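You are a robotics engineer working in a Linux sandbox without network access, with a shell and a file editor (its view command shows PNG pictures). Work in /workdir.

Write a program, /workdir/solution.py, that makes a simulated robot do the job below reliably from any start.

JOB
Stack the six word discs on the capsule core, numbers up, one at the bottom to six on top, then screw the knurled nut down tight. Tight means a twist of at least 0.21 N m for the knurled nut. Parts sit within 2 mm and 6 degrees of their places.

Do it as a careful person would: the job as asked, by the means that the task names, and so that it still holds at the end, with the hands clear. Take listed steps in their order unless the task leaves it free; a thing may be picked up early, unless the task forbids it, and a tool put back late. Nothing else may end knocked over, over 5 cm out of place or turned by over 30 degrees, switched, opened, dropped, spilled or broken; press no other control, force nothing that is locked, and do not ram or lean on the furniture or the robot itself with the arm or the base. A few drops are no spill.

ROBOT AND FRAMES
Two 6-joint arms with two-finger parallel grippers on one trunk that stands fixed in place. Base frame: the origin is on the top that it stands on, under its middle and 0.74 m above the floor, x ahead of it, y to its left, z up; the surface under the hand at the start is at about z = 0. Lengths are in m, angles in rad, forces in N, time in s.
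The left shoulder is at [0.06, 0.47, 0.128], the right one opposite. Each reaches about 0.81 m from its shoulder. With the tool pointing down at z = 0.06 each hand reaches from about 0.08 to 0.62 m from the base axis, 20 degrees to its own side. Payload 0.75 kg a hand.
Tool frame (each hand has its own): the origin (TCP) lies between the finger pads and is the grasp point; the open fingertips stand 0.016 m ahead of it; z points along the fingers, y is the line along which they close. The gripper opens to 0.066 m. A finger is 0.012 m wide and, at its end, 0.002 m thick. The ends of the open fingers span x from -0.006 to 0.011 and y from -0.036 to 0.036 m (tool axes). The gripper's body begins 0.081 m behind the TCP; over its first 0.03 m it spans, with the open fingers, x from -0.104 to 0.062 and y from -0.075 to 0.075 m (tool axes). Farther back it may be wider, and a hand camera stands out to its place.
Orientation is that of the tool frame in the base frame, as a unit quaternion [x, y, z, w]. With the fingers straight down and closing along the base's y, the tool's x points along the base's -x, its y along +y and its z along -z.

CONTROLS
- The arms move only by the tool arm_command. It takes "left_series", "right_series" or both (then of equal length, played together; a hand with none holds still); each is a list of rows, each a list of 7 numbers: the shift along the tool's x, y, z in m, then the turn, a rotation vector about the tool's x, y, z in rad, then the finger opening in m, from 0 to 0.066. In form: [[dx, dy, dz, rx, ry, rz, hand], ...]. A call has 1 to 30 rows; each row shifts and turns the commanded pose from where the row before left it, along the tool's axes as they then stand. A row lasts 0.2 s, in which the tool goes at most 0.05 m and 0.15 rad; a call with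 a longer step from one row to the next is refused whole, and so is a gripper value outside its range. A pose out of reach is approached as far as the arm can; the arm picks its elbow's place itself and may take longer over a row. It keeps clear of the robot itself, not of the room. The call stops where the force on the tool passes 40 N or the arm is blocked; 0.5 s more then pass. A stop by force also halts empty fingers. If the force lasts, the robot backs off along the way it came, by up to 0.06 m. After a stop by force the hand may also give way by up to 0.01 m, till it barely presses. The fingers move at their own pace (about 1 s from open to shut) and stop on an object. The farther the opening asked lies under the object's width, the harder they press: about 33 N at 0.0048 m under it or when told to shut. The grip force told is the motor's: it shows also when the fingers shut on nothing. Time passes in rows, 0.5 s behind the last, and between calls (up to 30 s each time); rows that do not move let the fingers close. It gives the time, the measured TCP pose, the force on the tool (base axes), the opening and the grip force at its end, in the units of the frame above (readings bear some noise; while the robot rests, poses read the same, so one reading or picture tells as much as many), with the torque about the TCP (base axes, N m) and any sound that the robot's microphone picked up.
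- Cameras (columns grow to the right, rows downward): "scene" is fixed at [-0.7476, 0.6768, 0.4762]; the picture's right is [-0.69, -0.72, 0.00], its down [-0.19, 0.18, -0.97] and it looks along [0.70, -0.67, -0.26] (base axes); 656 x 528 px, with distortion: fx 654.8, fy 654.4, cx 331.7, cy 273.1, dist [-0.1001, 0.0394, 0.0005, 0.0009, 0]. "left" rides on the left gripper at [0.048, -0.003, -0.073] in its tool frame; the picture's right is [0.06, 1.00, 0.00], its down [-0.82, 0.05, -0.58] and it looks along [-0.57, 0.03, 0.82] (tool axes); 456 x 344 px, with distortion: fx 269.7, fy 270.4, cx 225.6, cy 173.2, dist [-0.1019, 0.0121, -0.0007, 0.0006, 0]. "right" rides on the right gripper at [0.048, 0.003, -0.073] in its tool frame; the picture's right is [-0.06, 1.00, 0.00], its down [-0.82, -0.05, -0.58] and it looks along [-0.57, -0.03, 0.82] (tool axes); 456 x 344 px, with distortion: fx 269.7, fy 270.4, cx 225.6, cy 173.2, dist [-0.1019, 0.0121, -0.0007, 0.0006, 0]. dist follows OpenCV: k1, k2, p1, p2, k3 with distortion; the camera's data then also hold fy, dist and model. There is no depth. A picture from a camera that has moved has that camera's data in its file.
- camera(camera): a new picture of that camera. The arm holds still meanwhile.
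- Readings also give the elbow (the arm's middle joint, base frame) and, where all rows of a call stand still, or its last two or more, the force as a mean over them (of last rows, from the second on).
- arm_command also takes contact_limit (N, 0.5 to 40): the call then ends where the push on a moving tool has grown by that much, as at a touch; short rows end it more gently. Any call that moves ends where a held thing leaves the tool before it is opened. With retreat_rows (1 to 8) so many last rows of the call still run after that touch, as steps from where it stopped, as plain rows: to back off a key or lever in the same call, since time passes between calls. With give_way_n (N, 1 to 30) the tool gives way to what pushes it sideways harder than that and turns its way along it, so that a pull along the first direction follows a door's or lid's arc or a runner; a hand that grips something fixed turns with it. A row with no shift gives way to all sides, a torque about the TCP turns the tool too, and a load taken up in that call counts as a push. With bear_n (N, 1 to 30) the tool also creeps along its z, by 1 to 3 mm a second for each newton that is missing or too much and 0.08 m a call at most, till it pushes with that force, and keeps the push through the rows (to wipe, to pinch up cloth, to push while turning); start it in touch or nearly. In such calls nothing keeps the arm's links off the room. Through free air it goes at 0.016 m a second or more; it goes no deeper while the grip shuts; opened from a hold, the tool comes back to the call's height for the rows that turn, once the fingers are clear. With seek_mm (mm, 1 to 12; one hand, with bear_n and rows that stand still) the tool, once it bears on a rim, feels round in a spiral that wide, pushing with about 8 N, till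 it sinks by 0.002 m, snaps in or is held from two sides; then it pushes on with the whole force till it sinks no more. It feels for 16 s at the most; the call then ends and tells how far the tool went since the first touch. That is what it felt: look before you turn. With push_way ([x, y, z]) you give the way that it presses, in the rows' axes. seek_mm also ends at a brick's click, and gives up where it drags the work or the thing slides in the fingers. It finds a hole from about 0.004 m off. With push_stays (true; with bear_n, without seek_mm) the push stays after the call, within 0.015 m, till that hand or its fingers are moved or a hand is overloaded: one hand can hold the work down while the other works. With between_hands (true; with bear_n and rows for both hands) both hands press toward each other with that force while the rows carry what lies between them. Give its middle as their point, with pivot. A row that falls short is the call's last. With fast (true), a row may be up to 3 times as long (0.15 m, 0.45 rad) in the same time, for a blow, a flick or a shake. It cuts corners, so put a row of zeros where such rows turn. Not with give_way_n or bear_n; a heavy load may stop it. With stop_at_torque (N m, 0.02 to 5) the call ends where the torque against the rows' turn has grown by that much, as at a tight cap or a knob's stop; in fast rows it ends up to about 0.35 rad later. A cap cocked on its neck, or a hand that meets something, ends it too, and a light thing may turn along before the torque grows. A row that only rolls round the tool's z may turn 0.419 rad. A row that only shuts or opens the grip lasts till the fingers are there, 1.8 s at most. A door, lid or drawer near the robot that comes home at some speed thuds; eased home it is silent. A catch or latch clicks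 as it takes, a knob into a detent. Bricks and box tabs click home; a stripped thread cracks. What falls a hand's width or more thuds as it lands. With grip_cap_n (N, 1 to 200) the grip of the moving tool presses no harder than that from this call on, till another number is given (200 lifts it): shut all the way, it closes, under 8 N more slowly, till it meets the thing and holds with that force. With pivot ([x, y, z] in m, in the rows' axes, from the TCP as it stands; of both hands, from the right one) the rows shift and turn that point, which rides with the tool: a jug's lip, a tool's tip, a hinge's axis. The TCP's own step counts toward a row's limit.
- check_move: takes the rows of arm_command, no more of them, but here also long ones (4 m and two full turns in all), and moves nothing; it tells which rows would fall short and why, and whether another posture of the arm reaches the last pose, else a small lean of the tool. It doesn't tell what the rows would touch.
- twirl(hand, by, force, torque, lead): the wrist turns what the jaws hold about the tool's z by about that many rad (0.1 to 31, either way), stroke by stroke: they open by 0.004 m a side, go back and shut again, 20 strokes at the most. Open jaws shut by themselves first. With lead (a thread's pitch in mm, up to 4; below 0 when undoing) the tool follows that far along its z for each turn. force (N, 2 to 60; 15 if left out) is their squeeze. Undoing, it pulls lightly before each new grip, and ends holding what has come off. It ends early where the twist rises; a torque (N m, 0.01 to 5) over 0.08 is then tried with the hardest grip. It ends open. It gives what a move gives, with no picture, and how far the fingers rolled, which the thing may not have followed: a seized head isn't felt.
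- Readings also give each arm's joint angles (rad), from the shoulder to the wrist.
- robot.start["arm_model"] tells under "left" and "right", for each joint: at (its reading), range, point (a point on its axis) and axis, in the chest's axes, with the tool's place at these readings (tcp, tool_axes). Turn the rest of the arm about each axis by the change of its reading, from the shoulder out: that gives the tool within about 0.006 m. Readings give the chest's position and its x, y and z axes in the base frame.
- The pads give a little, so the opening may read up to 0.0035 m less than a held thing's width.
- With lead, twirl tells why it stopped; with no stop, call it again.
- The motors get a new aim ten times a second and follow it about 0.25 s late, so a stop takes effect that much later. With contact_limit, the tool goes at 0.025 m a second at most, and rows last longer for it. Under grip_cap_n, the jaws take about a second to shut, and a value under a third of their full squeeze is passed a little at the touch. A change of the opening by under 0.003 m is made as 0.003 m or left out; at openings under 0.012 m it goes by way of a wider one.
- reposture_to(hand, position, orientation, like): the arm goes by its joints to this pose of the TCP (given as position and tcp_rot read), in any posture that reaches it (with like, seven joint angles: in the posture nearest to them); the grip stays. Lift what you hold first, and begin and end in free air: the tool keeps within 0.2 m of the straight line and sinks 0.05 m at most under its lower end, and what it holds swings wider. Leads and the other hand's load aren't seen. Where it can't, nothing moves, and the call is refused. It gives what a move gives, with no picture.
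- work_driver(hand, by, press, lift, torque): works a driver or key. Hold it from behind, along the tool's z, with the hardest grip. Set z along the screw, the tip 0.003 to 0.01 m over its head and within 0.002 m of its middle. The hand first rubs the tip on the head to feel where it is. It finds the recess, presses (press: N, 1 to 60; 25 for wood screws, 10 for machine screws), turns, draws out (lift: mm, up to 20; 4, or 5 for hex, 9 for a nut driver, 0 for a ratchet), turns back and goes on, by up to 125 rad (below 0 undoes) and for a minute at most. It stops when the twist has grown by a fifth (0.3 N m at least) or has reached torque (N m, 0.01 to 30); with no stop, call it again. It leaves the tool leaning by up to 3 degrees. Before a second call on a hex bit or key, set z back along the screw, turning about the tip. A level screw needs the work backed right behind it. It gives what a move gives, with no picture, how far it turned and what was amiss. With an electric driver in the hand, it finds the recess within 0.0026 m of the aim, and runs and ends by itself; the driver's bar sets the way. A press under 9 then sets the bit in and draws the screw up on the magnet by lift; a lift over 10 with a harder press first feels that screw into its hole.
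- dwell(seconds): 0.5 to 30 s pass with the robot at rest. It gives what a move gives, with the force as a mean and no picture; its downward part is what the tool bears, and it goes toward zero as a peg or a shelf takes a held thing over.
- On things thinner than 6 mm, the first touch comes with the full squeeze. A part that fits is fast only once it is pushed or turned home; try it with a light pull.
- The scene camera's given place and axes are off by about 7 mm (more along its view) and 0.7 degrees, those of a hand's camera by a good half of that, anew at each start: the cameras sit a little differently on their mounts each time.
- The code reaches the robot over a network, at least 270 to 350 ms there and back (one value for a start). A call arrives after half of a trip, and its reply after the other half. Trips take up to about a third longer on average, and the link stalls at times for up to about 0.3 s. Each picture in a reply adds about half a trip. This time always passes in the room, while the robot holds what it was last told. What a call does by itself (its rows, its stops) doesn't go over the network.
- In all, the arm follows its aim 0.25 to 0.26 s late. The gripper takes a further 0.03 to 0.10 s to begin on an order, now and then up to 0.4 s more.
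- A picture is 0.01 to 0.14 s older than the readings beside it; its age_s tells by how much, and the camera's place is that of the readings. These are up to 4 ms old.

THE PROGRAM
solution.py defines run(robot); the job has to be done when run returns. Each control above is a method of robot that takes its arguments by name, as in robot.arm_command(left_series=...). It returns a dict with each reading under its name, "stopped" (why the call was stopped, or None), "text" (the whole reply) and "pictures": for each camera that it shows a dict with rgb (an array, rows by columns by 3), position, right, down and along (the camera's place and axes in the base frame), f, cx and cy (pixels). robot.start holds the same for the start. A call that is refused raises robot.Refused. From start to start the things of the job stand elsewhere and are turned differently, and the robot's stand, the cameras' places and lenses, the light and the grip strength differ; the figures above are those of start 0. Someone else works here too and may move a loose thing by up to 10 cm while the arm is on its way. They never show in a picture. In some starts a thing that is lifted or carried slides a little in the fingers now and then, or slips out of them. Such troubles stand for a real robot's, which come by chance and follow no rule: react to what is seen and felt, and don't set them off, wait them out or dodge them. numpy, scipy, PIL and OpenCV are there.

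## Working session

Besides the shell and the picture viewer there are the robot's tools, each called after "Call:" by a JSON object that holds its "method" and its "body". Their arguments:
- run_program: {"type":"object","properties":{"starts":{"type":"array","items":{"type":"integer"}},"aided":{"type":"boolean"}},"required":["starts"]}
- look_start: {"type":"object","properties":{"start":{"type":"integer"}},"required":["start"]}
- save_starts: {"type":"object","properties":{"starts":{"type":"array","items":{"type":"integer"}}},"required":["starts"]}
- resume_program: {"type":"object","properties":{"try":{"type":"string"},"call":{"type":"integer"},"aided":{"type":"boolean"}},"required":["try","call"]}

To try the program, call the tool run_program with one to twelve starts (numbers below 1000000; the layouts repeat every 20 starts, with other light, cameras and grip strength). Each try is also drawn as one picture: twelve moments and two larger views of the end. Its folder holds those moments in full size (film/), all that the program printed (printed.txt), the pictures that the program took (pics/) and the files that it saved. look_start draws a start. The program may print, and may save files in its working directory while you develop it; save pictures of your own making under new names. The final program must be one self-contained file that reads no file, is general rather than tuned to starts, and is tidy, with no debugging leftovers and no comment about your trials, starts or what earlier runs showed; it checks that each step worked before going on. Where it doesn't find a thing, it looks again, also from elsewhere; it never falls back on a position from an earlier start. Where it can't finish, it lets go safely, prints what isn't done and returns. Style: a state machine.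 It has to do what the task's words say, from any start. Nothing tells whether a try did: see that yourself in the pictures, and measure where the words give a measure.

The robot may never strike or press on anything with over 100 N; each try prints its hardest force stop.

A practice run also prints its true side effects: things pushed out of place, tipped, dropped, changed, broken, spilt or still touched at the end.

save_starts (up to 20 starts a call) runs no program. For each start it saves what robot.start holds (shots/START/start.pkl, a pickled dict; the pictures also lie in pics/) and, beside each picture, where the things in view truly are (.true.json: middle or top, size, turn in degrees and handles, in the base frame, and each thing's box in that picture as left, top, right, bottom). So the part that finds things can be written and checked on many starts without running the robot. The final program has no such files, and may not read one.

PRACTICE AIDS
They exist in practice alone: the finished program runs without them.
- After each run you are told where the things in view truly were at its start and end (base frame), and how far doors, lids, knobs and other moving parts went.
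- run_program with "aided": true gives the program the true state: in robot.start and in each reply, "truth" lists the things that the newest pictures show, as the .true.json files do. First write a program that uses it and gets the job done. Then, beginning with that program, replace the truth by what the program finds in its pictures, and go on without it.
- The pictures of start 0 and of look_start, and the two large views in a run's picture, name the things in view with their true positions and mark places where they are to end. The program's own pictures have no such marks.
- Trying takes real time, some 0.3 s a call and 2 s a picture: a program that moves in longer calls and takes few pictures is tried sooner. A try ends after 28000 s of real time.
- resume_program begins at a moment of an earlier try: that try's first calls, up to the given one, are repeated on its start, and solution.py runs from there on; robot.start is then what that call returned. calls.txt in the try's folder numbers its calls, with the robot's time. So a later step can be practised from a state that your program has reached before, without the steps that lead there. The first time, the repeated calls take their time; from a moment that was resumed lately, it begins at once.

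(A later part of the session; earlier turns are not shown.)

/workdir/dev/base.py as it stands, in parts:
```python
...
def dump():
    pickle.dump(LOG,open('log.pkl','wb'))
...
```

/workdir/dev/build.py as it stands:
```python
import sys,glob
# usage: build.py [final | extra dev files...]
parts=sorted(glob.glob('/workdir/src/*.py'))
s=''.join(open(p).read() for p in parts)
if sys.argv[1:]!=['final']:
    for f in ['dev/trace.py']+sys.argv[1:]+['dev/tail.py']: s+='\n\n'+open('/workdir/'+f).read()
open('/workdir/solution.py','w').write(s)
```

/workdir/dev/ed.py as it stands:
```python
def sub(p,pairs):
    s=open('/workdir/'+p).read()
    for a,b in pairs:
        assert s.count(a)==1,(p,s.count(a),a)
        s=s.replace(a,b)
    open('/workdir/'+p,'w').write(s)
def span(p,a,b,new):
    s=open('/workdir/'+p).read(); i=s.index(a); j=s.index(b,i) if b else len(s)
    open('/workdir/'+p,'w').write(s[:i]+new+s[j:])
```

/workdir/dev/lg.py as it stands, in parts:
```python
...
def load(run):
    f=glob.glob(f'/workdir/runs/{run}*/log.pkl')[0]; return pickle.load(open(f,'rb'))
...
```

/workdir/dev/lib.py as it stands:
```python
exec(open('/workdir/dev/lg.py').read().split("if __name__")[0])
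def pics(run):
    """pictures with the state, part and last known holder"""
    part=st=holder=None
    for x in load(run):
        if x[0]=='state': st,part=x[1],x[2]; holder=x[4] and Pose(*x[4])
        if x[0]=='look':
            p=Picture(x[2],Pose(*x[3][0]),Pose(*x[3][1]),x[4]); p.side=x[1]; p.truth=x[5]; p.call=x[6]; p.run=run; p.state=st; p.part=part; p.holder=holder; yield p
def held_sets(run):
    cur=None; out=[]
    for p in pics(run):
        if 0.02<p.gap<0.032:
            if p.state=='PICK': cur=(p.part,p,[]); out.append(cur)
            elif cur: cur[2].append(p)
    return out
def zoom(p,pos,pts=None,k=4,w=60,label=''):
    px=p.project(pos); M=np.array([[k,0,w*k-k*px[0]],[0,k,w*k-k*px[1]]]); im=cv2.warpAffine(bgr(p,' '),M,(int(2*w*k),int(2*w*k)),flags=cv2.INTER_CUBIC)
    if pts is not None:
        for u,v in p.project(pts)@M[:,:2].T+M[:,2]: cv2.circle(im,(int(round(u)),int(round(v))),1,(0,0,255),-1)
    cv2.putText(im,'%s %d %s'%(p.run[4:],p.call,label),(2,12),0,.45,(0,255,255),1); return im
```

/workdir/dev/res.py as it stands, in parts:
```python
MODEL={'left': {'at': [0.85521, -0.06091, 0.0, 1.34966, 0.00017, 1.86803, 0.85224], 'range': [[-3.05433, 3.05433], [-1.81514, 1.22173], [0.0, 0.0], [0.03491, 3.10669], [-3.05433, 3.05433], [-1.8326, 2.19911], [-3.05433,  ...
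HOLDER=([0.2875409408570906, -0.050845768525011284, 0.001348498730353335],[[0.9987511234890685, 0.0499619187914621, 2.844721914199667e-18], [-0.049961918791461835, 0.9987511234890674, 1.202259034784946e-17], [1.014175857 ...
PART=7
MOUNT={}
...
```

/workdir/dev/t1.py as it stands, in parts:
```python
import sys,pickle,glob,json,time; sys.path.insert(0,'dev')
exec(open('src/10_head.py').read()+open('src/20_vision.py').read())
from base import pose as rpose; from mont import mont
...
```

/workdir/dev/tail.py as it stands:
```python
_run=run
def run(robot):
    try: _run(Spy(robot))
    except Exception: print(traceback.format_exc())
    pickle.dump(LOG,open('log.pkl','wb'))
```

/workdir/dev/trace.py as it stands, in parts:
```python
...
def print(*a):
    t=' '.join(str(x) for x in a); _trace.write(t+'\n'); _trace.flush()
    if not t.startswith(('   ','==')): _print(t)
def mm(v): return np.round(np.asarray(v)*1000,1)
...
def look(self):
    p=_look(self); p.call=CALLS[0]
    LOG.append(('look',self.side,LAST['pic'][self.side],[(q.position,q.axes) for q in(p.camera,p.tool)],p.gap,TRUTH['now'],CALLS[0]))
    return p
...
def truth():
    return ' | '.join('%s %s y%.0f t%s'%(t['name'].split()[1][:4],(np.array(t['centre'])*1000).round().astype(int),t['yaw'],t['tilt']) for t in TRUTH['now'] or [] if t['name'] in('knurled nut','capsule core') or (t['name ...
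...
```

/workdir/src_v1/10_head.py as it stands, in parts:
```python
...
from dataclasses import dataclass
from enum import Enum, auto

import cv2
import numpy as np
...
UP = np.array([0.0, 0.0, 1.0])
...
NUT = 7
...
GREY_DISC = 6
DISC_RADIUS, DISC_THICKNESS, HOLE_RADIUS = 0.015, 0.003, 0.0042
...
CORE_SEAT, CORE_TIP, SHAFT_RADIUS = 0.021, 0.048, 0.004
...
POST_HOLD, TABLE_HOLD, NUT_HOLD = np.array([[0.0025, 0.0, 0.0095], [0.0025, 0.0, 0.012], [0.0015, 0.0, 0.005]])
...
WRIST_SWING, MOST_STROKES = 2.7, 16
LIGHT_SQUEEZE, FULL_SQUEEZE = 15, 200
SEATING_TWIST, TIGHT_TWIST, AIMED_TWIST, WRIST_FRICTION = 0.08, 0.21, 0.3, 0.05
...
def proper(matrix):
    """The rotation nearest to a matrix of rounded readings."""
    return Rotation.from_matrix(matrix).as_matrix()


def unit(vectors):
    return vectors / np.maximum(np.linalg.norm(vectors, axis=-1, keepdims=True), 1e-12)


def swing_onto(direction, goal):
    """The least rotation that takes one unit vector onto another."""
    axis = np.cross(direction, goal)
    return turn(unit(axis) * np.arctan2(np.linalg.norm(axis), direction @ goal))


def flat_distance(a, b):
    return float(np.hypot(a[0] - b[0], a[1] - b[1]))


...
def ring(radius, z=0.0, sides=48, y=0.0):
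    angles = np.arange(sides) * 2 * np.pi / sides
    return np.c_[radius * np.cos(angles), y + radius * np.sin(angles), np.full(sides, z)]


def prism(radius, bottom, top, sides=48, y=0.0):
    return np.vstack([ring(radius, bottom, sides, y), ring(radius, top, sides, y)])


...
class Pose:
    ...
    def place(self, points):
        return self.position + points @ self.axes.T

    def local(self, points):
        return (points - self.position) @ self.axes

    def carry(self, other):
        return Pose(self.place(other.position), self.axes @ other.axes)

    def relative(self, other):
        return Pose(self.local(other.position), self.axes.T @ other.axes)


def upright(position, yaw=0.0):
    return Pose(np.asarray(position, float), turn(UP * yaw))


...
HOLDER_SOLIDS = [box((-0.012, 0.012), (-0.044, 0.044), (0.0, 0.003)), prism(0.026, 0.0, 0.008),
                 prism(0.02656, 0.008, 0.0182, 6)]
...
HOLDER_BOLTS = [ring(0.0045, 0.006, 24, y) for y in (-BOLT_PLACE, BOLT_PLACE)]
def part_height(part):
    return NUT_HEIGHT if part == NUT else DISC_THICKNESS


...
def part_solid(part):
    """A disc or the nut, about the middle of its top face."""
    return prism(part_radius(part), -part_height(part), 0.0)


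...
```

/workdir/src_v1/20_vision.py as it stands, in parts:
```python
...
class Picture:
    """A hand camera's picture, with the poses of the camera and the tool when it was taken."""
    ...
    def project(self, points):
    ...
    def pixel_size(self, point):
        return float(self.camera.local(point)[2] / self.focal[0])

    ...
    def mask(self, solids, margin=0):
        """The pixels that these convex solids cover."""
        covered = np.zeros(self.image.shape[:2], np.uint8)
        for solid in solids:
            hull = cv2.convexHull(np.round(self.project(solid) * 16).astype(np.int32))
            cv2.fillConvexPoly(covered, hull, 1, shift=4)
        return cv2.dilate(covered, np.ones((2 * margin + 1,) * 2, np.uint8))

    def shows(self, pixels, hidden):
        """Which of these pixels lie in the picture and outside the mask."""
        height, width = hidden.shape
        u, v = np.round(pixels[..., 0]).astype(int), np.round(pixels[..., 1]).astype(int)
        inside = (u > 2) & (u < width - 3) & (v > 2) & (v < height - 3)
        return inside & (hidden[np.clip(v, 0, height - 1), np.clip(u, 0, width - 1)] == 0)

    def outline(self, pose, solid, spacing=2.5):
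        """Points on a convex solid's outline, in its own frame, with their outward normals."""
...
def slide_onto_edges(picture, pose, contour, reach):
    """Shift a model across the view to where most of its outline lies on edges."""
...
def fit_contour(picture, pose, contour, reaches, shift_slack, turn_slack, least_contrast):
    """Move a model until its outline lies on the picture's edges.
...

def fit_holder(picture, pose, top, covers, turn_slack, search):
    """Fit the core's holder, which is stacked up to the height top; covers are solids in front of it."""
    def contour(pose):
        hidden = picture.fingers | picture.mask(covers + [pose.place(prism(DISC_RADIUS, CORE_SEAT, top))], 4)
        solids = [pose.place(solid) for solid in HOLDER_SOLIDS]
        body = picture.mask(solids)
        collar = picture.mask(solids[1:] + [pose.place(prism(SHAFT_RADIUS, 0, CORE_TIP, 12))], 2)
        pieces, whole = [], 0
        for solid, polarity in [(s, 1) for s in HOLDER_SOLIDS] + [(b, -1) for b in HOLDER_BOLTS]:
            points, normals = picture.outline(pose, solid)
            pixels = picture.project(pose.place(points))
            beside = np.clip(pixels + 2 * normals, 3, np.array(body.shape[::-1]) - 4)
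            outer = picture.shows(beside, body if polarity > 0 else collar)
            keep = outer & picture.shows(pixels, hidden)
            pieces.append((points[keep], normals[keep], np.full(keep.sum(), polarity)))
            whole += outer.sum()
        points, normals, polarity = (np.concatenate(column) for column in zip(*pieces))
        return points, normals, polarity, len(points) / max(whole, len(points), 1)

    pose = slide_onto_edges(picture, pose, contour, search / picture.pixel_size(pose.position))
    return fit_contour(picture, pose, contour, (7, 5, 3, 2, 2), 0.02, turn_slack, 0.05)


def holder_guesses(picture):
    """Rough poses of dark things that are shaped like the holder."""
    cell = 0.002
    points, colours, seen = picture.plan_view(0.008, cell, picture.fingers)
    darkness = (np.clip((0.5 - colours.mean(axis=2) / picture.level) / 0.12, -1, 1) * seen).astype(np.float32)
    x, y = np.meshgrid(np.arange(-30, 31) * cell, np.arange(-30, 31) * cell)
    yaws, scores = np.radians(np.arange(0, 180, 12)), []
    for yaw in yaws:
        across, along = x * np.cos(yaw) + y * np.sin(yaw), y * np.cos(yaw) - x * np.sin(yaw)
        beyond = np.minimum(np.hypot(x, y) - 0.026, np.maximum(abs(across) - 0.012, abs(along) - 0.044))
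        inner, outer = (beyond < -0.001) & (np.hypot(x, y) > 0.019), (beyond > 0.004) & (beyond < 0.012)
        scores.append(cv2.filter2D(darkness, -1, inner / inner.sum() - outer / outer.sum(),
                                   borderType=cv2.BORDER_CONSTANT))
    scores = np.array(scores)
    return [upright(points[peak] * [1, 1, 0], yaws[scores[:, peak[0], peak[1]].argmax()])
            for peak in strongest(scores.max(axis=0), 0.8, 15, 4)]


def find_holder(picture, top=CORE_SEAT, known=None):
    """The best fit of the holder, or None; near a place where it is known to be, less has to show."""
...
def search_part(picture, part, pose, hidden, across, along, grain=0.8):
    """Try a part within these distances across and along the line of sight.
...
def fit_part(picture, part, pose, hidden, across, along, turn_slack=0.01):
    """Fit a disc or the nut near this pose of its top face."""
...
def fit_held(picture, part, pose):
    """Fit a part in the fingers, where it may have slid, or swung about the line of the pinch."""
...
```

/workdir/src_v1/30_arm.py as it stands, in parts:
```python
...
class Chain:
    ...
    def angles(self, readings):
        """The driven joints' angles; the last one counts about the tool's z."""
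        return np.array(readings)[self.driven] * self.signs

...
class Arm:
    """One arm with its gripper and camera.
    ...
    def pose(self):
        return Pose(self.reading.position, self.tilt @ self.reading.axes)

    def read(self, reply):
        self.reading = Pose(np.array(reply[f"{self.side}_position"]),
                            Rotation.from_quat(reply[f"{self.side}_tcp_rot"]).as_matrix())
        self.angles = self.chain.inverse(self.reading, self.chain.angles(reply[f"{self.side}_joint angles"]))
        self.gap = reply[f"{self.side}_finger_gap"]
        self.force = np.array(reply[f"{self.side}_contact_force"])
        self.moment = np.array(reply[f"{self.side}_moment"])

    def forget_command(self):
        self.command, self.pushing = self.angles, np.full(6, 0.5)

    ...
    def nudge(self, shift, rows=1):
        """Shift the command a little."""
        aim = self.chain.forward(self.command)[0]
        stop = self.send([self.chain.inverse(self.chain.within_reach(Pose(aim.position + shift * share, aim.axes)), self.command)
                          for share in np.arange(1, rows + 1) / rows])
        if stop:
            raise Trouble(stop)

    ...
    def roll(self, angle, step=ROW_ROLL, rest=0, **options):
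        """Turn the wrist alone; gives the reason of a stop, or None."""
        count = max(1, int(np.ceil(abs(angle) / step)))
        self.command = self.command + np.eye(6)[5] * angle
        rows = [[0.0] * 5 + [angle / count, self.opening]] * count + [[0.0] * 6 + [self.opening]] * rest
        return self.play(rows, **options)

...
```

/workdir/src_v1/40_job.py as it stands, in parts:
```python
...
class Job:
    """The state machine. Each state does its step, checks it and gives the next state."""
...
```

```bash
cd /workdir && for f in $(grep -l "underside from tip" runs/*/printed.txt); do echo $f; grep "underside from tip" $f | cut -c1-200; done; ls runs | tr '\n' ' '
```

```text
runs/022_start41/printed.txt
start underside from tip [ 2.  0. 25.] disc [285 -50  38] y-110 t0 | nut [287 -50  80] y97 t0 | core [285 -50  28] y-90 t0 [-3.9 -6.4 -1.7]
[ 5.  0. 20.] underside from tip [ 5.3  0.1 18.7] disc [285 -50  38] y-110 t0 | nut [290 -50  74] y97 t0 | core [285 -50  28] y-90 t0 [ 3.5  5.6 -0.3]
[ 5.  0. 16.] underside from tip [ 4.8  0.2 17.1] disc [285 -50  38] y-110 t0 | nut [290 -50  72] y97 t0 | core [285 -50  28] y-90 t0 [-2.9 -5.9 -2.8]
[ 5.  0. 12.] underside from tip [ 4.8 -1.6 11.8] disc [285 -50  38] y-110 t0 | nut [290 -52  67] y97 t1 | core [285 -50  28] y-90 t0 [-2.5 -4.  -2.4]
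[5. 0. 8.] underside from tip [ 3.9 -2.   6. ] disc [285 -50  38] y-110 t0 | nut [289 -52  61] y97 t1 | core [285 -50  28] y-90 t0 [-1.6 -2.  -2.9]
[5. 0. 5.] underside from tip [ 4.5 -0.2  5.3] disc [285 -50  38] y-110 t0 | nut [289 -50  60] y97 t0 | core [285 -50  28] y-90 t0 [-2.9 -5.  -2.9]
[5.  0.  1.5] underside from tip [ 4.7 -0.9  0.4] disc [285 -50  38] y-110 t0 | nut [290 -51  55] y97 t0 | core [285 -50  28] y-90 t0 [ 3.5  6.8 -0.8]
[4.  0.  1.5] underside from tip [3.6 0.2 0.1] disc [285 -50  38] y-110 t0 | nut [289 -50  55] y97 t0 | core [285 -50  28] y-90 t0 [1.4 3.4 1.1]
[3.5 0.  1.5] underside from tip [4.1 0.7 1.6] disc [285 -50  38] y-110 t0 | nut [289 -49  57] y97 t0 | core [285 -50  28] y-90 t0 [2.3 3.1 1.9]
[3.  0.  1.5] underside from tip [1.1 0.6 2.9] disc [286 -49  39] y-74 t1 | disc [286 -50  42] y-109 t1 | nut [286 -49  58] y98 t1 | core [285 -50  32] y-90 t1 [-6.1 -8.4 -1.5]
[2.5 0.  1.5] underside from tip [ 1.7  1.2 -0.1] disc [286 -49  39] y-109 t2 | nut [286 -49  55] y100 t2 | core [286 -50  29] y-90 t2 [-1.2  7.3  1.8]
[2.  0.  1.5] underside from tip [ 9.3 -2.4  5.8] disc [285 -50  38] y-110 t0 | nut [294 -52  61] y99 t4 | core [285 -50  28] y-90 t0 [-3.2 -5.6 -1.4]
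[1.5 0.  1.5] underside from tip [ 0.2 -1.2  3. ] disc [285 -50  38] y-110 t0 | nut [285 -51  58] y100 t2 | core [285 -50  28] y-90 t0 [-2.2 -3.  -2.1]
[1.  0.  1.5] underside from tip [ 0.6  0.2 -0.1] disc [285 -49  38] y-112 t0 | nut [285 -50  54] y100 t3 | core [285 -50  28] y-90 t0 [3.7 8.3 1.9]
[0.  0.  1.5] underside from tip [ 0.1 -0.2  0.2] disc [285 -50  38] y-113 t0 | nut [285 -50  55] y100 t3 | core [285 -50  28] y-90 t0 [3.4 4.  0. ]
[0. 0. 3.] underside from tip [-0.  -0.7  0.3] disc [285 -50  38] y-113 t0 | nut [285 -51  55] y101 t2 | core [285 -50  28] y-90 t0 [ 0.6  0.2 -1.6]
[0. 0. 1.] underside from tip [ 0.3  0.  -0.5] disc [285 -50  38] y-114 t1 | nut [285 -50  54] y101 t1 | core [285 -50  28] y-89 t1 [2.9 3.9 0.9]
[ 0.  0. -1.] underside from tip [ 0.3  0.  -0.5] disc [285 -50  38] y-114 t1 | nut [285 -50  54] y101 t1 | core [285 -50  28] y-89 t1 [2.9 3.9 0.9]
002_start1 003_start1 004_start13 005_start0 005_start2 005_start3 005_start5 006_start21 006_start30 007_start21 008_start21 009_start21 010_start21 011_start21 012_start21 013_start21 014_start21 015_start21 016_start21 017_start21 018_start0 018_start13 018_start18 018_start5 019_start0 019_start13 019_start5 019_start7 020_start5 021_start41 021_start42 021_start43 021_start44 021_start46 021_start48 022_start41 023_start41 023_start48 023_start49 023_start50 023_start51 023_start52 024_start54 024_start55 024_start56 024_start57 024_start59 024_start71 025_start60 025_start62 025_start63 025_start64 026_start100 026_start101 026_start102 026_start103 026_start104 026_start105 026_start106 026_start107 027_start108 027_start109 027_start110 027_start111 027_start112 027_start113 027_start114 027_start115 027_start116 027_start117 027_start118 027_start119 
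```

```bash
cd /workdir && cat > dev/mkres.py <<'E'
# usage: mkres.py RUN CALL  -> dev/res.py with the state needed to resume
import sys,pickle,numpy as np
from scipy.spatial.transform import Rotation
run,call=sys.argv[1],int(sys.argv[2])
L=pickle.load(open(f'/workdir/runs/{run}/log.pkl','rb'))
st=L[0][1]
hold=[x for x in L if x[0]=='state' and x[3]<=call and x[4]][-1]
out=f"MODEL={st['arm_model']!r}\nHOLDER=({hold[4][0].tolist()},{hold[4][1].tolist()})\nPART={hold[2]}\nMOUNT={{}}; TILT={{}}\n"
last=st; got={}
for x in L:
    if x[0] in('arm_command','reposture_to','dwell'): last=x[2]
    if x[0]=='look' and x[-1]<=call: got[x[1]]=(x,last)
for s,(l,r) in got.items():
    (cp,ca),(tp,ta)=l[3]
    out+=f"MOUNT['{s}']=({((cp-tp)@ta).tolist()},{(ta.T@ca).tolist()})\nTILT['{s}']={(ta@Rotation.from_quat(r[s+'_tcp_rot']).as_matrix().T).tolist()}\n"
out+='''
def resumed(robot,side='right'):
    robot.start=dict(robot.start); robot.start.setdefault('arm_model',MODEL); robot.start.setdefault('chest position',[0,0,.128])
    j=Job(robot); j.arms=[Arm(robot,s) for s in('left','right')]
    for a in j.arms:
        a.mount=Pose(*map(np.array,MOUNT[a.side])); a.mounts=[a.mount.position]*3; a.tilt=proper(np.array(TILT[a.side]))
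        if a.gap<0.04: a.opening=0.0
    j.arm=j.arms[side=='right']; j.holder=Pose(*map(np.array,HOLDER)); j.part=PART
    return j
'''
open('/workdir/dev/res.py','w').write(out)
E
cat > dev/p13.py <<'E'
def run(robot):
    j=resumed(robot); a=j.arm; VERBOSE[0]=False
    def where(tag):
        a.look(); print(tag,mm(a.pose.position),a.force,truth())
    where('start')
    r=robot.arm_command(right_series=[[0.]*7]*3,bear_n=4,seek_mm=4); a.read(r); a.forget_command()
    print(r['text'][:900]); where('seek')
    for d in([3,0,0],[-3,0,0],[-3,0,0],[3,0,0],[0,3,0],[0,3,0],[0,-3,0],[0,-3,0],[0,-3,0],[0,-3,0],[0,3,0],[0,3,0]):
        a.nudge(np.array(d)/1000); where(str(d))
E
python dev/mkres.py 027_start114 284; python dev/build.py dev/res.py dev/p13.py
```

```text
(no output)
```

Call:
{"method": "resume_program", "body": {"try": "027_start114", "call": 284, "aided": true}}

```text
start 114: the program ran to its end; ended at 425 s after 29 calls; force stops 0; side effects: cp nut is still touched; picture: runs/028_start114/film.png
truly, at the start (base frame, m): word disc middle [0.11, 0.128, 0.019], turned -56.0 degrees; word disc middle [0.185, 0.089, 0.019], turned -74.0 degrees; word disc middle [0.091, 0.186, 0.019], turned -65.0 degrees; word disc middle [0.148, 0.204, 0.019], turned -92.0 degrees; word disc middle [0.128, 0.071, 0.019], turned -47.0 degrees; word disc middle [0.167, 0.147, 0.019], turned -83.0 degrees; knurled nut middle [0.072, -0.201, 0.007], turned 11.0 degrees; capsule core middle [0.235, 0.0, 0.028], turned -90.0 degrees; capsule leaflet middle [0.429, 0.072, 0.133], turned -85.0 degrees; disc stand middle [0.138, 0.138, 0.01], turned -72.0 degrees
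truly, at the end (base frame, m): word disc middle [0.234, 0.0, 0.024], turned -55.0 degrees; word disc middle [0.234, 0.0, 0.027], turned -75.0 degrees; word disc middle [0.234, 0.0, 0.03], turned -75.0 degrees; word disc middle [0.234, 0.0, 0.033], turned -86.0 degrees; word disc middle [0.234, 0.0, 0.036], turned -45.0 degrees; word disc middle [0.234, 0.0, 0.039], turned -78.0 degrees; knurled nut middle [0.233, 0.0, 0.055], turned 12.0 degrees; capsule core middle [0.234, 0.0, 0.029], turned -90.0 degrees; disc stand middle [0.138, 0.137, 0.01], turned -72.0 degrees; capsule leaflet middle [0.429, 0.072, 0.133], turned -85.0 degrees

left_contact_force: [-0.3, -0.1, -0.6]
left_mean force: [0.41, -0.37, -0.03]
left_moment: [0.01, 0.0, 0.02]
left_finger_gap: 0.066
left_grasp_force: 0.0
left_joint angles: [0.478, -0.55, 0.0, 2.101, -0.023, 1.588, -1.096]
left_elbow: [-0.0341, 0.5187, 0.4149]
right_position: [0.2297, 0.0044, 0.066]
right_tcp_rot: [-0.701, 0.713, 0.001, 0.017]
right_contact_force: [0.0, -5.9, 5.8]
right_mean force: [-0.05, -0.23, 6.24]
right_moment: [-0.02, 0.08, 0.04]
right_finger_gap: 0.0263
right_grasp_force: 32.4
right_joint angles: [1.232, 0.559, 0.0, 1.299, -0.014, 1.251, -0.318]
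right_elbow: [0.1301, -0.272, 0.351]
right joints allow a turn about the tool's z of: [3.316, -2.618]
the right tool went since the first touch: [-0.0004, -0.0022, -0.0018]
chest position: [0.0, -0.0001, 0.1278]
chest axes: [[1.0
seek [229.7   4.4  66. ] [ 0.  -5.9  5.8] disc [234   0  39] y-78 t2 | nut [233   0  55] y12 t3 | core [234   0  29] y-90 t2
[3, 0, 0] [229.8   4.6  66. ] [ -2.4 -10.3   5.9] disc [234   0  39] y-78 t2 | nut [233   0  54] y12 t2 | core [234   0  29] y-90 t2
[-3, 0, 0] [229.8   4.8  66. ] [-0.3 -5.4  6.8] disc [234   0  39] y-78 t2 | nut [233   0  54] y12 t2 | core [234   0  29] y-90 t2
[-3, 0, 0] [229.9   5.4  65.8] [ 4.7  4.7 11. ] disc [234   0  39] y-78 t2 | nut [234   1  54] y12 t2 | core [234   0  28] y-90 t2
[3, 0, 0] [229.8   5.3  65.8] [ 0.9 -5.3  5.6] disc [234   0  39] y-78 t2 | nut [234   1  54] y12 t2 | core [234   0  28] y-90 t2
[0, 3, 0] [230.    5.8  65.8] [ -2.3 -12.2   7.4] disc [234   0  39] y-78 t2 | nut [234   1  54] y12 t2 | core [235   1  28] y-90 t2
[0, 3, 0] [230.3   7.1  66. ] [ -2.4 -14.2   8.1] disc [234   1  39] y-78 t4 | nut [234   2  55] y12 t4 | core [235   1  29] y-90 t4
[0, -3, 0] [230.2   7.4  66. ] [ 0.3 -7.2  9.9] disc [234   1  39] y-78 t4 | nut [234   3  55] y12 t4 | core [235   1  29] y-90 t4
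[0, -3, 0] [230.1   7.2  66. ] [ 2.4  2.1 10.9] disc [234   1  39] y-78 t4 | nut [234   2  55] y12 t4 | core [235   1  29] y-90 t4
[0, -3, 0] [229.6   6.   65.6] [4.1 7.9 8.6] disc [234   0  39] y-78 t3 | nut [233   1  55] y12 t3 | core [234   0  29] y-90 t3
[0, -3, 0] [229.2   5.   65.5] [ 6.1 11.7  7.6] disc [234   0  39] y-78 t3 | nut [233   0  55] y12 t3 | core [234   0  29] y-90 t3
[0, 3, 0] [229.2   4.7  65.5] [1.9 1.3 4.1] disc [234   0  39] y-78 t3 | nut [233   0  55] y12 t3 | core [234   0  29] y-90 t3
[0, 3, 0] [229.4   5.   65.4] [ 0.1 -6.1  5.7] disc [234   0  39] y-78 t3 | nut [233   0  55] y12 t3 | core [234   0  29] y-90 t3
```

```bash
cd /workdir && head -12 runs/028_start114/printed.txt | cut -c1-400; cat runs/028_start114/calls.txt | tail -30 | head -8; python - <<'E'
import pickle
L=pickle.load(open('/workdir/runs/028_start114/log.pkl','rb'))
r=[x for x in L if x[0]=='arm_command'][0][2]
print({k:v for k,v in r.items() if not k.startswith(('left_','right_','chest')) and k not in('text','pictures','truth')})
E
```

```text
start [230.    6.4  67.7] [-0.4 -1.9  6. ] disc [236   0  38] y-78 t0 | nut [234   2  55] y11 t2 | core [235   0  28] y-90 t0
time: 406.1
left_position: [0.2347, 0.3848, 0.2209]
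left_tcp_rot: [0.708, 0.706, 0.011, -0.003]
left_contact_force: [-0.3, -0.1, -0.6]
left_mean force: [0.41, -0.37, -0.03]
left_moment: [0.01, 0.0, 0.02]
left_finger_gap: 0.066
left_grasp_force: 0.0
left_joint angles: [0.478, -0.55, 0.0, 2.101, -0.023, 1.588, -1.096]
left_elbow: [-0.0341, 0.5187, 0.4149]
right_position: [0.2297, 0.0044, 0.066]
284 387.6 s arm_command
285 387.9 s camera
286 388.4 s camera
287 388.9 s camera
288 406.1 s arm_command
289 406.4 s camera
290 407.6 s arm_command
291 407.9 s camera
{'stopped': None, 'time': 406.1, "right joints allow a turn about the tool's z of": [3.316, -2.618], 'the right tool went since the first touch': [-0.0004, -0.0022, -0.0018]}
```

```bash
cd /workdir && cat > dev/p13.py <<'E'
def run(robot):
    j=resumed(robot); a=j.arm; VERBOSE[0]=False
    def where(tag):
        a.look(); print(tag,'t',LAST['time'],mm(a.pose.position),a.force,truth())
    where('start')
    r=robot.arm_command(right_series=[[0.]*7]*2,bear_n=4,seek_mm=3); a.read(r); a.forget_command()
    print({k:v for k,v in r.items() if not k.startswith(('left_','right_','chest')) and k not in('text','pictures','truth')}); where('seek')
    print(a.roll(WRIST_SWING - a.angles[5], 0.3, stop_at_torque=SEATING_TWIST, grip_cap_n=LIGHT_SQUEEZE, bear_n=3)); where('rolled')
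    for d in([0,0,2],)*4+([0,0,-2],)*4:
        a.nudge(np.array(d)/1000); where(str(d))
E
python dev/mkres.py 027_start116 298; python dev/build.py dev/res.py dev/p13.py; grep -A14 "== SEAT_NUT" runs/027_start110/trace.txt | cut -c1-80 | tail -6
```

```text
   [274] holder s0.85 v0.53 [232.9 -46.5  -0. ] ax [0. 0.]
   [274]     e [-0.3  0.7  0.8] F [0.3 1.3 6.2]
   [275] roll q7 2.679 lead 0.012 at [233.5 -46.9  63.7] F [-1.3 -4.2  5.1] M [ 
== RUN_DOWN part 7 [275] t 386.3 cpu 24
   [276] grip 66 gap 65.6 force 0.0 at [233.7 -46.4  63.3]
   [276] settle True miss [ 0.2  0.5 -0.4] F [2.3 5.2 1. ]
```

Call:
{"method": "resume_program", "body": {"try": "027_start116", "call": 298, "aided": true}}

```text
start 116: the program ran to its end; ended at 445 s after 23 calls; force stops 0; side effects: cp nut is still touched; picture: runs/029_start116/film.png
truly, at the start (base frame, m): word disc middle [0.13, 0.109, 0.019], turned -70.0 degrees; word disc middle [0.194, 0.053, 0.019], turned -88.0 degrees; word disc middle [0.126, 0.168, 0.019], turned -79.0 degrees; word disc middle [0.186, 0.173, 0.019], turned -106.0 degrees; word disc middle [0.134, 0.049, 0.019], turned -61.0 degrees; word disc middle [0.19, 0.113, 0.019], turned -97.0 degrees; knurled nut middle [0.33, -0.16, 0.007], turned -115.0 degrees; capsule core middle [0.285, -0.05, 0.028], turned -90.0 degrees; capsule leaflet middle [0.519, -0.08, 0.133], turned -94.0 degrees; disc stand middle [0.16, 0.111, 0.01], turned -86.0 degrees
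truly, at the end (base frame, m): word disc middle [0.284, -0.05, 0.023], turned -70.0 degrees; word disc middle [0.285, -0.05, 0.026], turned -87.0 degrees; word disc middle [0.285, -0.05, 0.029], turned -78.0 degrees; word disc middle [0.285, -0.05, 0.032], turned -106.0 degrees; word disc middle [0.285, -0.05, 0.035], turned -59.0 degrees; word disc middle [0.285, -0.05, 0.038], turned -96.0 degrees; knurled nut middle [0.29, -0.048, 0.055], turned 70.0 degrees; capsule core middle [0.285, -0.05, 0.028], turned -91.0 degrees; disc stand middle [0.16, 0.111, 0.01], turned -86.0 degrees; capsule leaflet middle [0.519, -0.08, 0.133], turned -94.0 degrees
start t None [294.1 -45.3  60.2] [1.2 3.2 9.3] disc [285 -49  38] y-95 t0 | nut [289 -50  55] y-110 t4 | core [285 -50  28] y-90 t0
{'stopped': None, 'time': 427.4, "right joints allow a turn about the tool's z of": [3.491, -2.443], 'the right tool went since the first touch': [-0.0001, -0.0019, -0.0001]}
seek t 427.4 [294.1 -47.1  60.3] [-3.1 -7.6  4.2] disc [285 -50  38] y-96 t0 | nut [289 -52  55] y-109 t4 | core [285 -50  28] y-90 t0
None
rolled t 431.9 [296.8 -47.1  60.1] [-1.8 -6.   4.2] disc [285 -50  38] y-96 t0 | nut [292 -49  55] y70 t4 | core [285 -50  28] y-91 t0
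[0, 0, 2] t 433.5 [296.5 -47.1  60.1] [-2.9 -6.6  0.5] disc [285 -50  38] y-96 t0 | nut [292 -49  55] y70 t4 | core [285 -50  28] y-91 t0
[0, 0, 2] t 435.1 [294.9 -47.5  60.2] [-3.3 -6.8 -1.2] disc [285 -50  38] y-96 t0 | nut [290 -50  55] y70 t4 | core [285 -50  28] y-91 t0
[0, 0, 2] t 436.6 [293.7 -47.4  60.1] [-2.2 -5.7 -0.5] disc [285 -50  38] y-96 t0 | nut [289 -50  55] y70 t4 | core [285 -50  28] y-91 t0
[0, 0, 2] t 438.2 [293.5 -47.6  60.3] [-2.2 -4.4 -2.4] disc [285 -50  38] y-96 t0 | nut [289 -50  55] y70 t4 | core [285 -50  28] y-91 t0
[0, 0, -2] t 439.8 [293.6 -47.3  60.6] [-2.4 -5.5 -1.5] disc [285 -50  38] y-96 t0 | nut [289 -50  55] y70 t4 | core [285 -50  28] y-91 t0
[0, 0, -2] t 441.5 [293.8 -46.7  61. ] [-0.7 -1.3  1.2] disc [285 -50  38] y-96 t0 | nut [289 -49  55] y70 t4 | core [285 -50  28] y-91 t0
[0, 0, -2] t 443.1 [294.1 -45.9  60.5] [-0.1  1.   1.1] disc [285 -50  38] y-96 t0 | nut [289 -48  55] y70 t4 | core [285 -50  28] y-91 t0
[0, 0, -2] t 444.7 [294.3 -45.4  60.2] [-0.3  0.6  5.4] disc [285 -50  38] y-96 t0 | nut [290 -48  55] y70 t4 | core [285 -50  28] y-91 t0
```

```bash
cd /workdir && python - <<'E'
exec(open('dev/ed.py').read())
span('src/20_vision.py','def fit_holder(','def holder_guesses(','''def holder_contour(picture, pose, top, covers, rim):
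    """The outline of the core's holder, which is stacked up to the height top.

    Covers are solids in front of it. With rim, the edge of the topmost disc counts too.
    """
    covered = picture.fingers | picture.mask(covers, 4)
    hidden = covered | picture.mask([pose.place(prism(DISC_RADIUS, CORE_SEAT, top))], 4)
    solids = [pose.place(solid) for solid in HOLDER_SOLIDS]
    body = picture.mask(solids)
    collar = picture.mask(solids[1:] + [pose.place(prism(SHAFT_RADIUS, 0, CORE_TIP, 12))], 2)
    pieces, whole = [], 0
    for solid, polarity in [(s, 1) for s in HOLDER_SOLIDS] + [(b, -1) for b in HOLDER_BOLTS]:
        points, normals = picture.outline(pose, solid)
        pixels = picture.project(pose.place(points))
        beside = np.clip(pixels + 2 * normals, 3, np.array(body.shape[::-1]) - 4)
        outer = picture.shows(beside, body if polarity > 0 else collar)
        keep = outer & picture.shows(pixels, hidden)
        pieces.append((points[keep], normals[keep], np.full(keep.sum(), polarity)))
        whole += outer.sum()
    if rim:
        points, normals = picture.outline(pose, ring(DISC_RADIUS, top))
        keep = picture.shows(picture.project(pose.place(points)), covered)
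        pieces.append((points[keep], normals[keep], np.zeros(keep.sum())))
        whole += len(points)
    points, normals, polarity = (np.concatenate(column) for column in zip(*pieces))
    return points, normals, polarity, len(points) / max(whole, len(points), 1)


def fit_holder(picture, pose, top, covers, turn_slack, search):
    """Fit the holder within this distance of a pose."""
    contour = partial(holder_contour, picture, top=top, covers=covers, rim=False)
    pose = slide_onto_edges(picture, pose, contour, search / picture.pixel_size(pose.position))
    return fit_contour(picture, pose, contour, (7, 5, 3, 2, 2), 0.02, turn_slack, 0.05)


def fit_stack(picture, pose, top, covers, search):
    """Refit the holder together with the topmost disc, which tells best how the core stands."""
    middle, eye = pose.place(UP * top), picture.camera.position
    hidden = picture.fingers | picture.mask(covers, 4)
    sight = search_part(picture, GREY_DISC, Pose(middle, pose.axes), hidden, search, 0.001)[0].pose.position - eye
    pivot = pose.place(UP * 0.008)
    swing = swing_onto(pose.axes[:, 2], unit(eye + sight * (middle - eye)[2] / sight[2] - pivot))
    pose = Pose(pivot + swing @ (pose.position - pivot), swing @ pose.axes)
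    contour = partial(holder_contour, picture, top=top, covers=covers, rim=True)
    return fit_contour(picture, pose, contour, (2, 2, 1.5), 0.02, 0.05, 0.05)


''')
sub('src/10_head.py',[('from enum import Enum, auto\n','from enum import Enum, auto\nfrom functools import partial\n')])
E
cat > dev/w1.py <<'E'
exec(open('/workdir/dev/lib.py').read())
import os
from multiprocessing import Pool
def lean(p,reading,axis):
    # core axis as seen, in the uncorrected frame, degrees
    return np.degrees((reading@p.tool.axes.T@axis)[:2])
def one(run):
    L=load(run); out=[]; last=L[0][1]; st=None; holder=None; held=None
    for x in L:
        if x[0] in('arm_command',): last=x[2]
        if x[0]=='state': st,part=x[1],x[2]; holder=x[4] and Pose(*x[4]); k=0
        if x[0]!='look' or holder is None: continue
        p=Picture(x[2],Pose(*x[3][0]),Pose(*x[3][1]),x[4]); R=Rotation.from_quat(last[x[1]+'_tcp_rot']).as_matrix()
        n=part-1; row=dict(run=run,call=x[6],st=st,part=part,side=x[1],truth=x[5])
        if st in('INSPECT','FIND_PART') and 0.1<p.tool.position[2]<0.15 and flat_distance(p.tool.position,holder.position)<0.06:
            if st=='INSPECT': n=min(part,6)
            if n==0 or (st=='INSPECT' and part==7): continue
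            top=CORE_SEAT+n*DISC_THICKNESS
            f=find_holder(p,top+.003,holder)
            if not f: continue
            g=fit_stack(p,f.pose,top,[],0.005)
            row.update(kind='view',old=lean(p,R,f.pose.axes[:,2]),new=lean(p,R,g.pose.axes[:,2]),s=g.support); out.append(row)
        elif st in('CARRY','ALIGN','THREAD_DISC','SEAT_NUT') and .02<p.gap<.032:
            if held is None: continue
            top=CORE_SEAT+n*DISC_THICKNESS
            h=fit_held(p,part,p.tool.carry(held)); held=p.tool.relative(h.pose); cov=[h.pose.place(part_solid(part))]
            f=fit_holder(p,holder,top,cov,0.0005,0.015 if st=='CARRY' else 0.008)
            g=fit_stack(p,f.pose,top,cov,0.005) if n else f
            u=h.pose.place(-UP*part_height(part))
            row.update(kind='hover',old=lean(p,R,f.pose.axes[:,2]),new=lean(p,R,g.pose.axes[:,2]),s=g.support,eo=u-f.pose.place(UP*CORE_TIP),en=u-g.pose.place(UP*CORE_TIP)); out.append(row)
        elif st=='PICK' and .02<p.gap<.032:
            held=p.tool.relative(fit_part(p,part,upright(p.tool.place(NUT_HOLD if part==NUT else POST_HOLD)),p.fingers,.004,.006,.05).pose)
    return out
if __name__=='__main__':
    runs=[os.path.basename(d) for a in sys.argv[1:] for d in sorted(glob.glob(f'/workdir/runs/{a}*'))]
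    with Pool() as P: R=sum(P.map(one,runs),[])
    pickle.dump(R,open('/workdir/dev/w1.pkl','wb'))
E
nproc; time python dev/w1.py 027_start114 027_start116 027_start110; python - <<'E'
import pickle,numpy as np
np.set_printoptions(precision=1,suppress=True)
for r in pickle.load(open('/workdir/dev/w1.pkl','rb')):
    if r['part']>=5 and r['call']<330: print(r['run'][9:],r['call'],r['st'][:5],r['part'],r['side'][0],'old',r['old'],'new',r['new'],'%.2f'%r['s'],*((r['eo']*1e3,r['en']*1e3) if 'eo' in r else ()))
E
```

```text
2
114 182 CARRY 5 l old [-0.6 -1.6] new [-1.  -0.3] 0.95 [ 1.  -0.2 24.2] [ 1.3 -1.1 23.8]
114 187 ALIGN 5 l old [-0.6 -1.6] new [-0.4  3.6] 0.81 [0.  1.6 8.9] [-0.1 -2.4  7.6]
114 191 ALIGN 5 l old [-0.6 -1.6] new [-0.6  3.6] 0.82 [0.1 1.1 6.1] [ 0.1 -2.9  4.7]
114 203 THREA 5 l old [-0.6 -1.6] new [-0.4  4.1] 0.70 [-0.   1.1 -4.2] [ 0.  -3.3 -5.6]
114 207 INSPE 5 l old [-0.3 -1.8] new [-0.7 -1.1] 0.94
114 217 CARRY 6 l old [-0.3 -1.7] new [-0.7 -0.5] 0.96 [-0.5 -0.8 25.3] [-0.1 -1.7 25.1]
114 221 ALIGN 6 l old [-0.3 -1.7] new [-0.5 -0.7] 0.91 [-0.3  2.1  9.6] [-0.   1.3  9.2]
114 224 ALIGN 6 l old [-0.3 -1.7] new [0.2 5.6] 0.70 [0.2 1.3 5.3] [ 0.2 -4.4  3.3]
114 241 THREA 6 l old [-0.3 -1.7] new [0.1 5.5] 0.60 [ 0.1 -0.  -5.1] [ 0.1 -5.5 -6.8]
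114 245 INSPE 6 l old [-0.5 -1.7] new [-0.2 -1.9] 0.93
114 262 FIND_ 7 r old [-0.1 -1. ] new [ 2.4 -1.9] 0.89
114 272 CARRY 7 r old [-0.4 -0.8] new [ 2.3 -2.3] 0.93 [-3.9 -4.2 28.3] [-5.8 -3.1 27.8]
114 275 ALIGN 7 r old [-0.4 -0.8] new [ 2.3 -2.1] 0.90 [ 0.4 -0.1  8.6] [-1.5  0.7  8.1]
114 276 ALIGN 7 r old [-0.4 -0.8] new [ 2.2 -2.3] 0.89 [ 0.4 -0.5  8.9] [-1.5  0.5  8.4]
114 285 SEAT_ 7 r old [-0.4 -0.8] new [ 1.2 -4.1] 0.84 [0.  0.7 1.7] [-1.1  3.   1. ]
116 181 INSPE 5 l old [ 3.7 -1.7] new [ 3.1 -0.9] 0.96
116 201 CARRY 5 l old [ 3.8 -1.6] new [ 3.3 -1.6] 0.88 [ 2.9 -0.9 22.8] [ 3.3 -1.  22.7]
116 209 ALIGN 5 l old [ 3.8 -1.6] new [3.9 4.3] 0.72 [0.1 1.1 8.3] [-0.1 -3.2  7.3]
116 214 ALIGN 5 l old [ 3.8 -1.6] new [3.6 4. ] 0.73 [-0.2  0.1  5.1] [-0.1 -4.1  4.4]
116 225 THREA 5 l old [ 3.8 -1.6] new [ 4.4 -0.1] 0.70 [ 0.   1.3 -7.7] [-0.5  0.2 -6.8]
116 229 INSPE 5 l old [ 3.7 -1.6] new [ 3.6 -0.9] 0.95
116 246 CARRY 6 l old [ 3.8 -1.5] new [ 3.6 -0. ] 0.88 [-0.5  1.9 24.3] [-0.4  0.8 24. ]
116 249 ALIGN 6 l old [ 3.8 -1.5] new [4.1 0.3] 0.87 [-0.3  2.   9.9] [-0.6  0.6  9.5]
116 255 ALIGN 6 l old [ 3.8 -1.5] new [4.  0.3] 0.82 [-0.4  0.7  5.3] [-0.7 -0.6  5. ]
116 265 THREA 6 l old [ 3.8 -1.5] new [ 4.4 -0.5] 0.84 [ 0.1  1.4 -4.7] [-0.5  0.6 -4.2]
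116 269 INSPE 6 l old [ 3.9 -1.5] new [ 3.4 -0.3] 0.88
116 272 FIND_ 7 r old [-2.6  3.6] new [-6.3  3.9] 0.93
116 283 CARRY 7 r old [-1.9  1.9] new [-6.4  3.8] 0.88 [-2.1 -1.4 26.7] [ 1.1 -3.  27.7]
116 286 ALIGN 7 r old [-1.9  1.9] new [-6.4  3.9] 0.88 [ 2.5 -1.3 11.5] [ 5.9 -2.9 12.7]
116 288 ALIGN 7 r old [-1.9  1.9] new [-6.5  3.9] 0.88 [ 0.2 -1.2  9.1] [ 3.5 -2.7 10.2]
116 299 SEAT_ 7 r old [-1.9  1.9] new [-4.2 -5. ] 0.66 [1. 0. 1.] [ 2.7  5.6 -0.9]
110 186 CARRY 5 l old [2.8 1.5] new [2.8 2.1] 0.89 [ 0.5  0.8 21.4] [ 0.5  0.4 21.2]
110 192 ALIGN 5 l old [2.8 1.5] new [2.7 7.3] 0.70 [-0.   1.6 10.1] [ 0.  -2.8  9.1]
110 197 ALIGN 5 l old [2.8 1.5] new [2.6 7.4] 0.66 [0.5 0.4 5.1] [ 0.7 -4.   4.1]
110 204 THREA 5 l old [2.8 1.5] new [ 3.1 -2.5] 0.78 [-0.1  0.6 -4.7] [-0.4  3.5 -3.8]
110 208 INSPE 5 l old [3.2 1.2] new [2.2 1.7] 0.89
110 218 CARRY 6 l old [3.2 1.3] new [2.3 1.8] 0.85 [-0.6  1.3 20.1] [ 0.1  0.8 19.9]
110 223 ALIGN 6 l old [3.2 1.3] new [2.1 1.9] 0.81 [-0.6  2.  10.6] [ 0.2  1.5 10.4]
110 228 ALIGN 6 l old [3.2 1.3] new [2.7 2.2] 0.85 [-0.1  0.3  4.9] [ 0.3 -0.3  4.7]
110 234 THREA 6 l old [3.2 1.3] new [2.9 0.2] 0.85 [-0.6  1.6 -4.2] [-0.5  2.4 -4. ]
110 238 INSPE 6 l old [3.2 1.2] new [2.6 1.6] 0.85
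110 249 FIND_ 7 r old [0.1 0.2] new [ 0.  -0.7] 0.89
110 260 CARRY 7 r old [0.1 0.9] new [ 0.2 -0.9] 0.93 [-1.7 -0.4 25.4] [-1.8  0.9 25. ]
110 263 ALIGN 7 r old [0.1 0.9] new [ 0.1 -0.7] 0.92 [ 1.8 -1.  13.5] [ 1.8  0.2 13.1]
110 267 ALIGN 7 r old [0.1 0.9] new [ 0.3 -0.8] 0.90 [-0.7  0.   9. ] [-0.8  1.2  8.6]
110 274 SEAT_ 7 r old [0.1 0.9] new [ 0.2 -6.6] 0.69 [-0.3  0.8  0.7] [-0.3  6.2 -0.5]
real	0m12.047s
user	0m19.275s
sys	0m0.348s
```

```bash
cd /workdir && python - <<'E'
exec(open('dev/ed.py').read())
sub('dev/w1.py',[("L=load(run); out=[];","L=load(run); T={}; out=[];"),
("s=g.support); out.append(row)\n        elif st in","s=g.support); out.append(row); T['view']=R@p.tool.axes.T@g.pose.axes[:,2]; T['carry']=None\n        elif st in"),
("            g=fit_stack(p,f.pose,top,cov,0.005) if n else f\n","""            g=fit_stack(p,f.pose,top,cov,0.005) if n and st=='CARRY' else f
            if n and st=='CARRY': T['carry']=R@p.tool.axes.T@g.pose.axes[:,2]
            for k in('view','carry'):
                if n and T.get(k) is not None:
                    ax=p.tool.axes@R.T@T[k]; S=swing_onto(f.pose.axes[:,2],ax)
                    q=fit_holder(p,Pose(f.pose.position,S@f.pose.axes),top,cov,0.0005,0.002)
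                    row['e_'+k]=q.pose.local(h.pose.place(-UP*part_height(part)))-UP*CORE_TIP; row['s_'+k]=q.support; row['l_'+k]=np.degrees(T[k][:2])
            row['s_old']=f.support
""")])
E
time python dev/w1.py 024 026 027; cat > dev/w2.py <<'E'
import pickle,numpy as np
np.set_printoptions(precision=2,suppress=True)
R=pickle.load(open('/workdir/dev/w1.pkl','rb'))
V=[r for r in R if r['kind']=='view']
print('views',len(V),'support',np.percentile([r['s'] for r in V],[0,5,50]))
for p in range(1,8):
    d=np.array([r['new']-r['old'] for r in V if r['part']==p]).reshape(-1,2)*1
    if len(d): print(p,len(d),'new-old',d.mean(0),d.std(0),np.abs(d).max(0))
C=[r for r in R if r['st']=='CARRY' and 'l_view' in r]
for side in('left','right'):
    d=np.array([r['new']-r['l_view'] for r in C if r['side']==side]); print(side,len(d),'carry-view',np.median(d,0),d.std(0),np.sort(np.abs(d).max(1))[-6:])
for side in('left','right'):
  for st,sel in(('THREAD_DISC',lambda r:r['eo'][2]<-.003),('SEAT_NUT',lambda r:r['run'][9:] not in('114','116','101'))):
    X=[r for r in R if r['st']==st and r['side']==side and 'e_view' in r and 'e_carry' in r and sel(r)]
    if not X: continue
    for k in('eo','e_view','e_carry'):
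        e=np.array([r[k] for r in X])*1e3; print(side,st,len(X),k,e.mean(0),e.std(0),'support %.3f'%np.mean([r['s_'+(k[2:] or 'old')] for r in X]))
E
python dev/w2.py
```

```text
views 245 support [0.84 0.87 0.93]
1 26 new-old [-0.33 -0.03] [0.75 0.4 ] [1.81 0.75]
2 37 new-old [-0.02 -0.12] [0.72 0.61] [1.64 1.21]
3 47 new-old [-0.13 -0.  ] [0.68 0.49] [1.68 1.14]
4 30 new-old [-0.32 -0.15] [0.43 0.53] [1.09 0.99]
5 41 new-old [-0.45  0.  ] [0.58 0.55] [1.87 1.34]
6 37 new-old [-0.59 -0.06] [0.66 0.59] [2.37 1.46]
7 27 new-old [-0.64 -0.17] [1.11 0.48] [3.65 1.16]
left 87 carry-view [0.07 0.52] [0.98 1.37] [2.56 3.08 3.94 7.36 7.78 8.99]
right 72 carry-view [-0.06 -0.45] [0.18 0.46] [1.1  1.12 1.17 1.18 1.87 1.99]
left THREAD_DISC 86 eo [-0.25  0.97 -4.89] [0.53 0.89 1.02] support 0.847
left THREAD_DISC 86 e_view [-0.07  0.99 -4.88] [0.67 0.9  1.03] support 0.840
left THREAD_DISC 86 e_carry [-0.1   0.53 -5.03] [0.75 1.18 1.07] support 0.834
left SEAT_NUT 2 eo [-0.29  0.17  0.77] [0.15 0.12 0.22] support 0.850
left SEAT_NUT 2 e_view [ 0.11 -0.23  0.68] [0.09 0.56 0.38] support 0.867
left SEAT_NUT 2 e_carry [ 0.01 -0.49  0.59] [0.07 0.54 0.37] support 0.865
right THREAD_DISC 47 eo [-0.11 -0.38 -4.73] [0.44 0.66 0.71] support 0.857
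right THREAD_DISC 47 e_view [ 0.07 -0.32 -4.75] [0.63 0.72 0.73] support 0.855
right THREAD_DISC 47 e_carry [ 0.12  0.03 -4.86] [0.61 0.87 0.77] support 0.852
right SEAT_NUT 22 eo [-0.11  0.22  0.17] [0.46 0.89 1.09] support 0.881
right SEAT_NUT 22 e_view [0.37 0.3  0.15] [0.68 1.34 1.04] support 0.879
right SEAT_NUT 22 e_carry [0.35 0.53 0.08] [0.72 1.37 1.03] support 0.881
real	1m31.063s
user	2m45.560s
sys	0m1.416s
```

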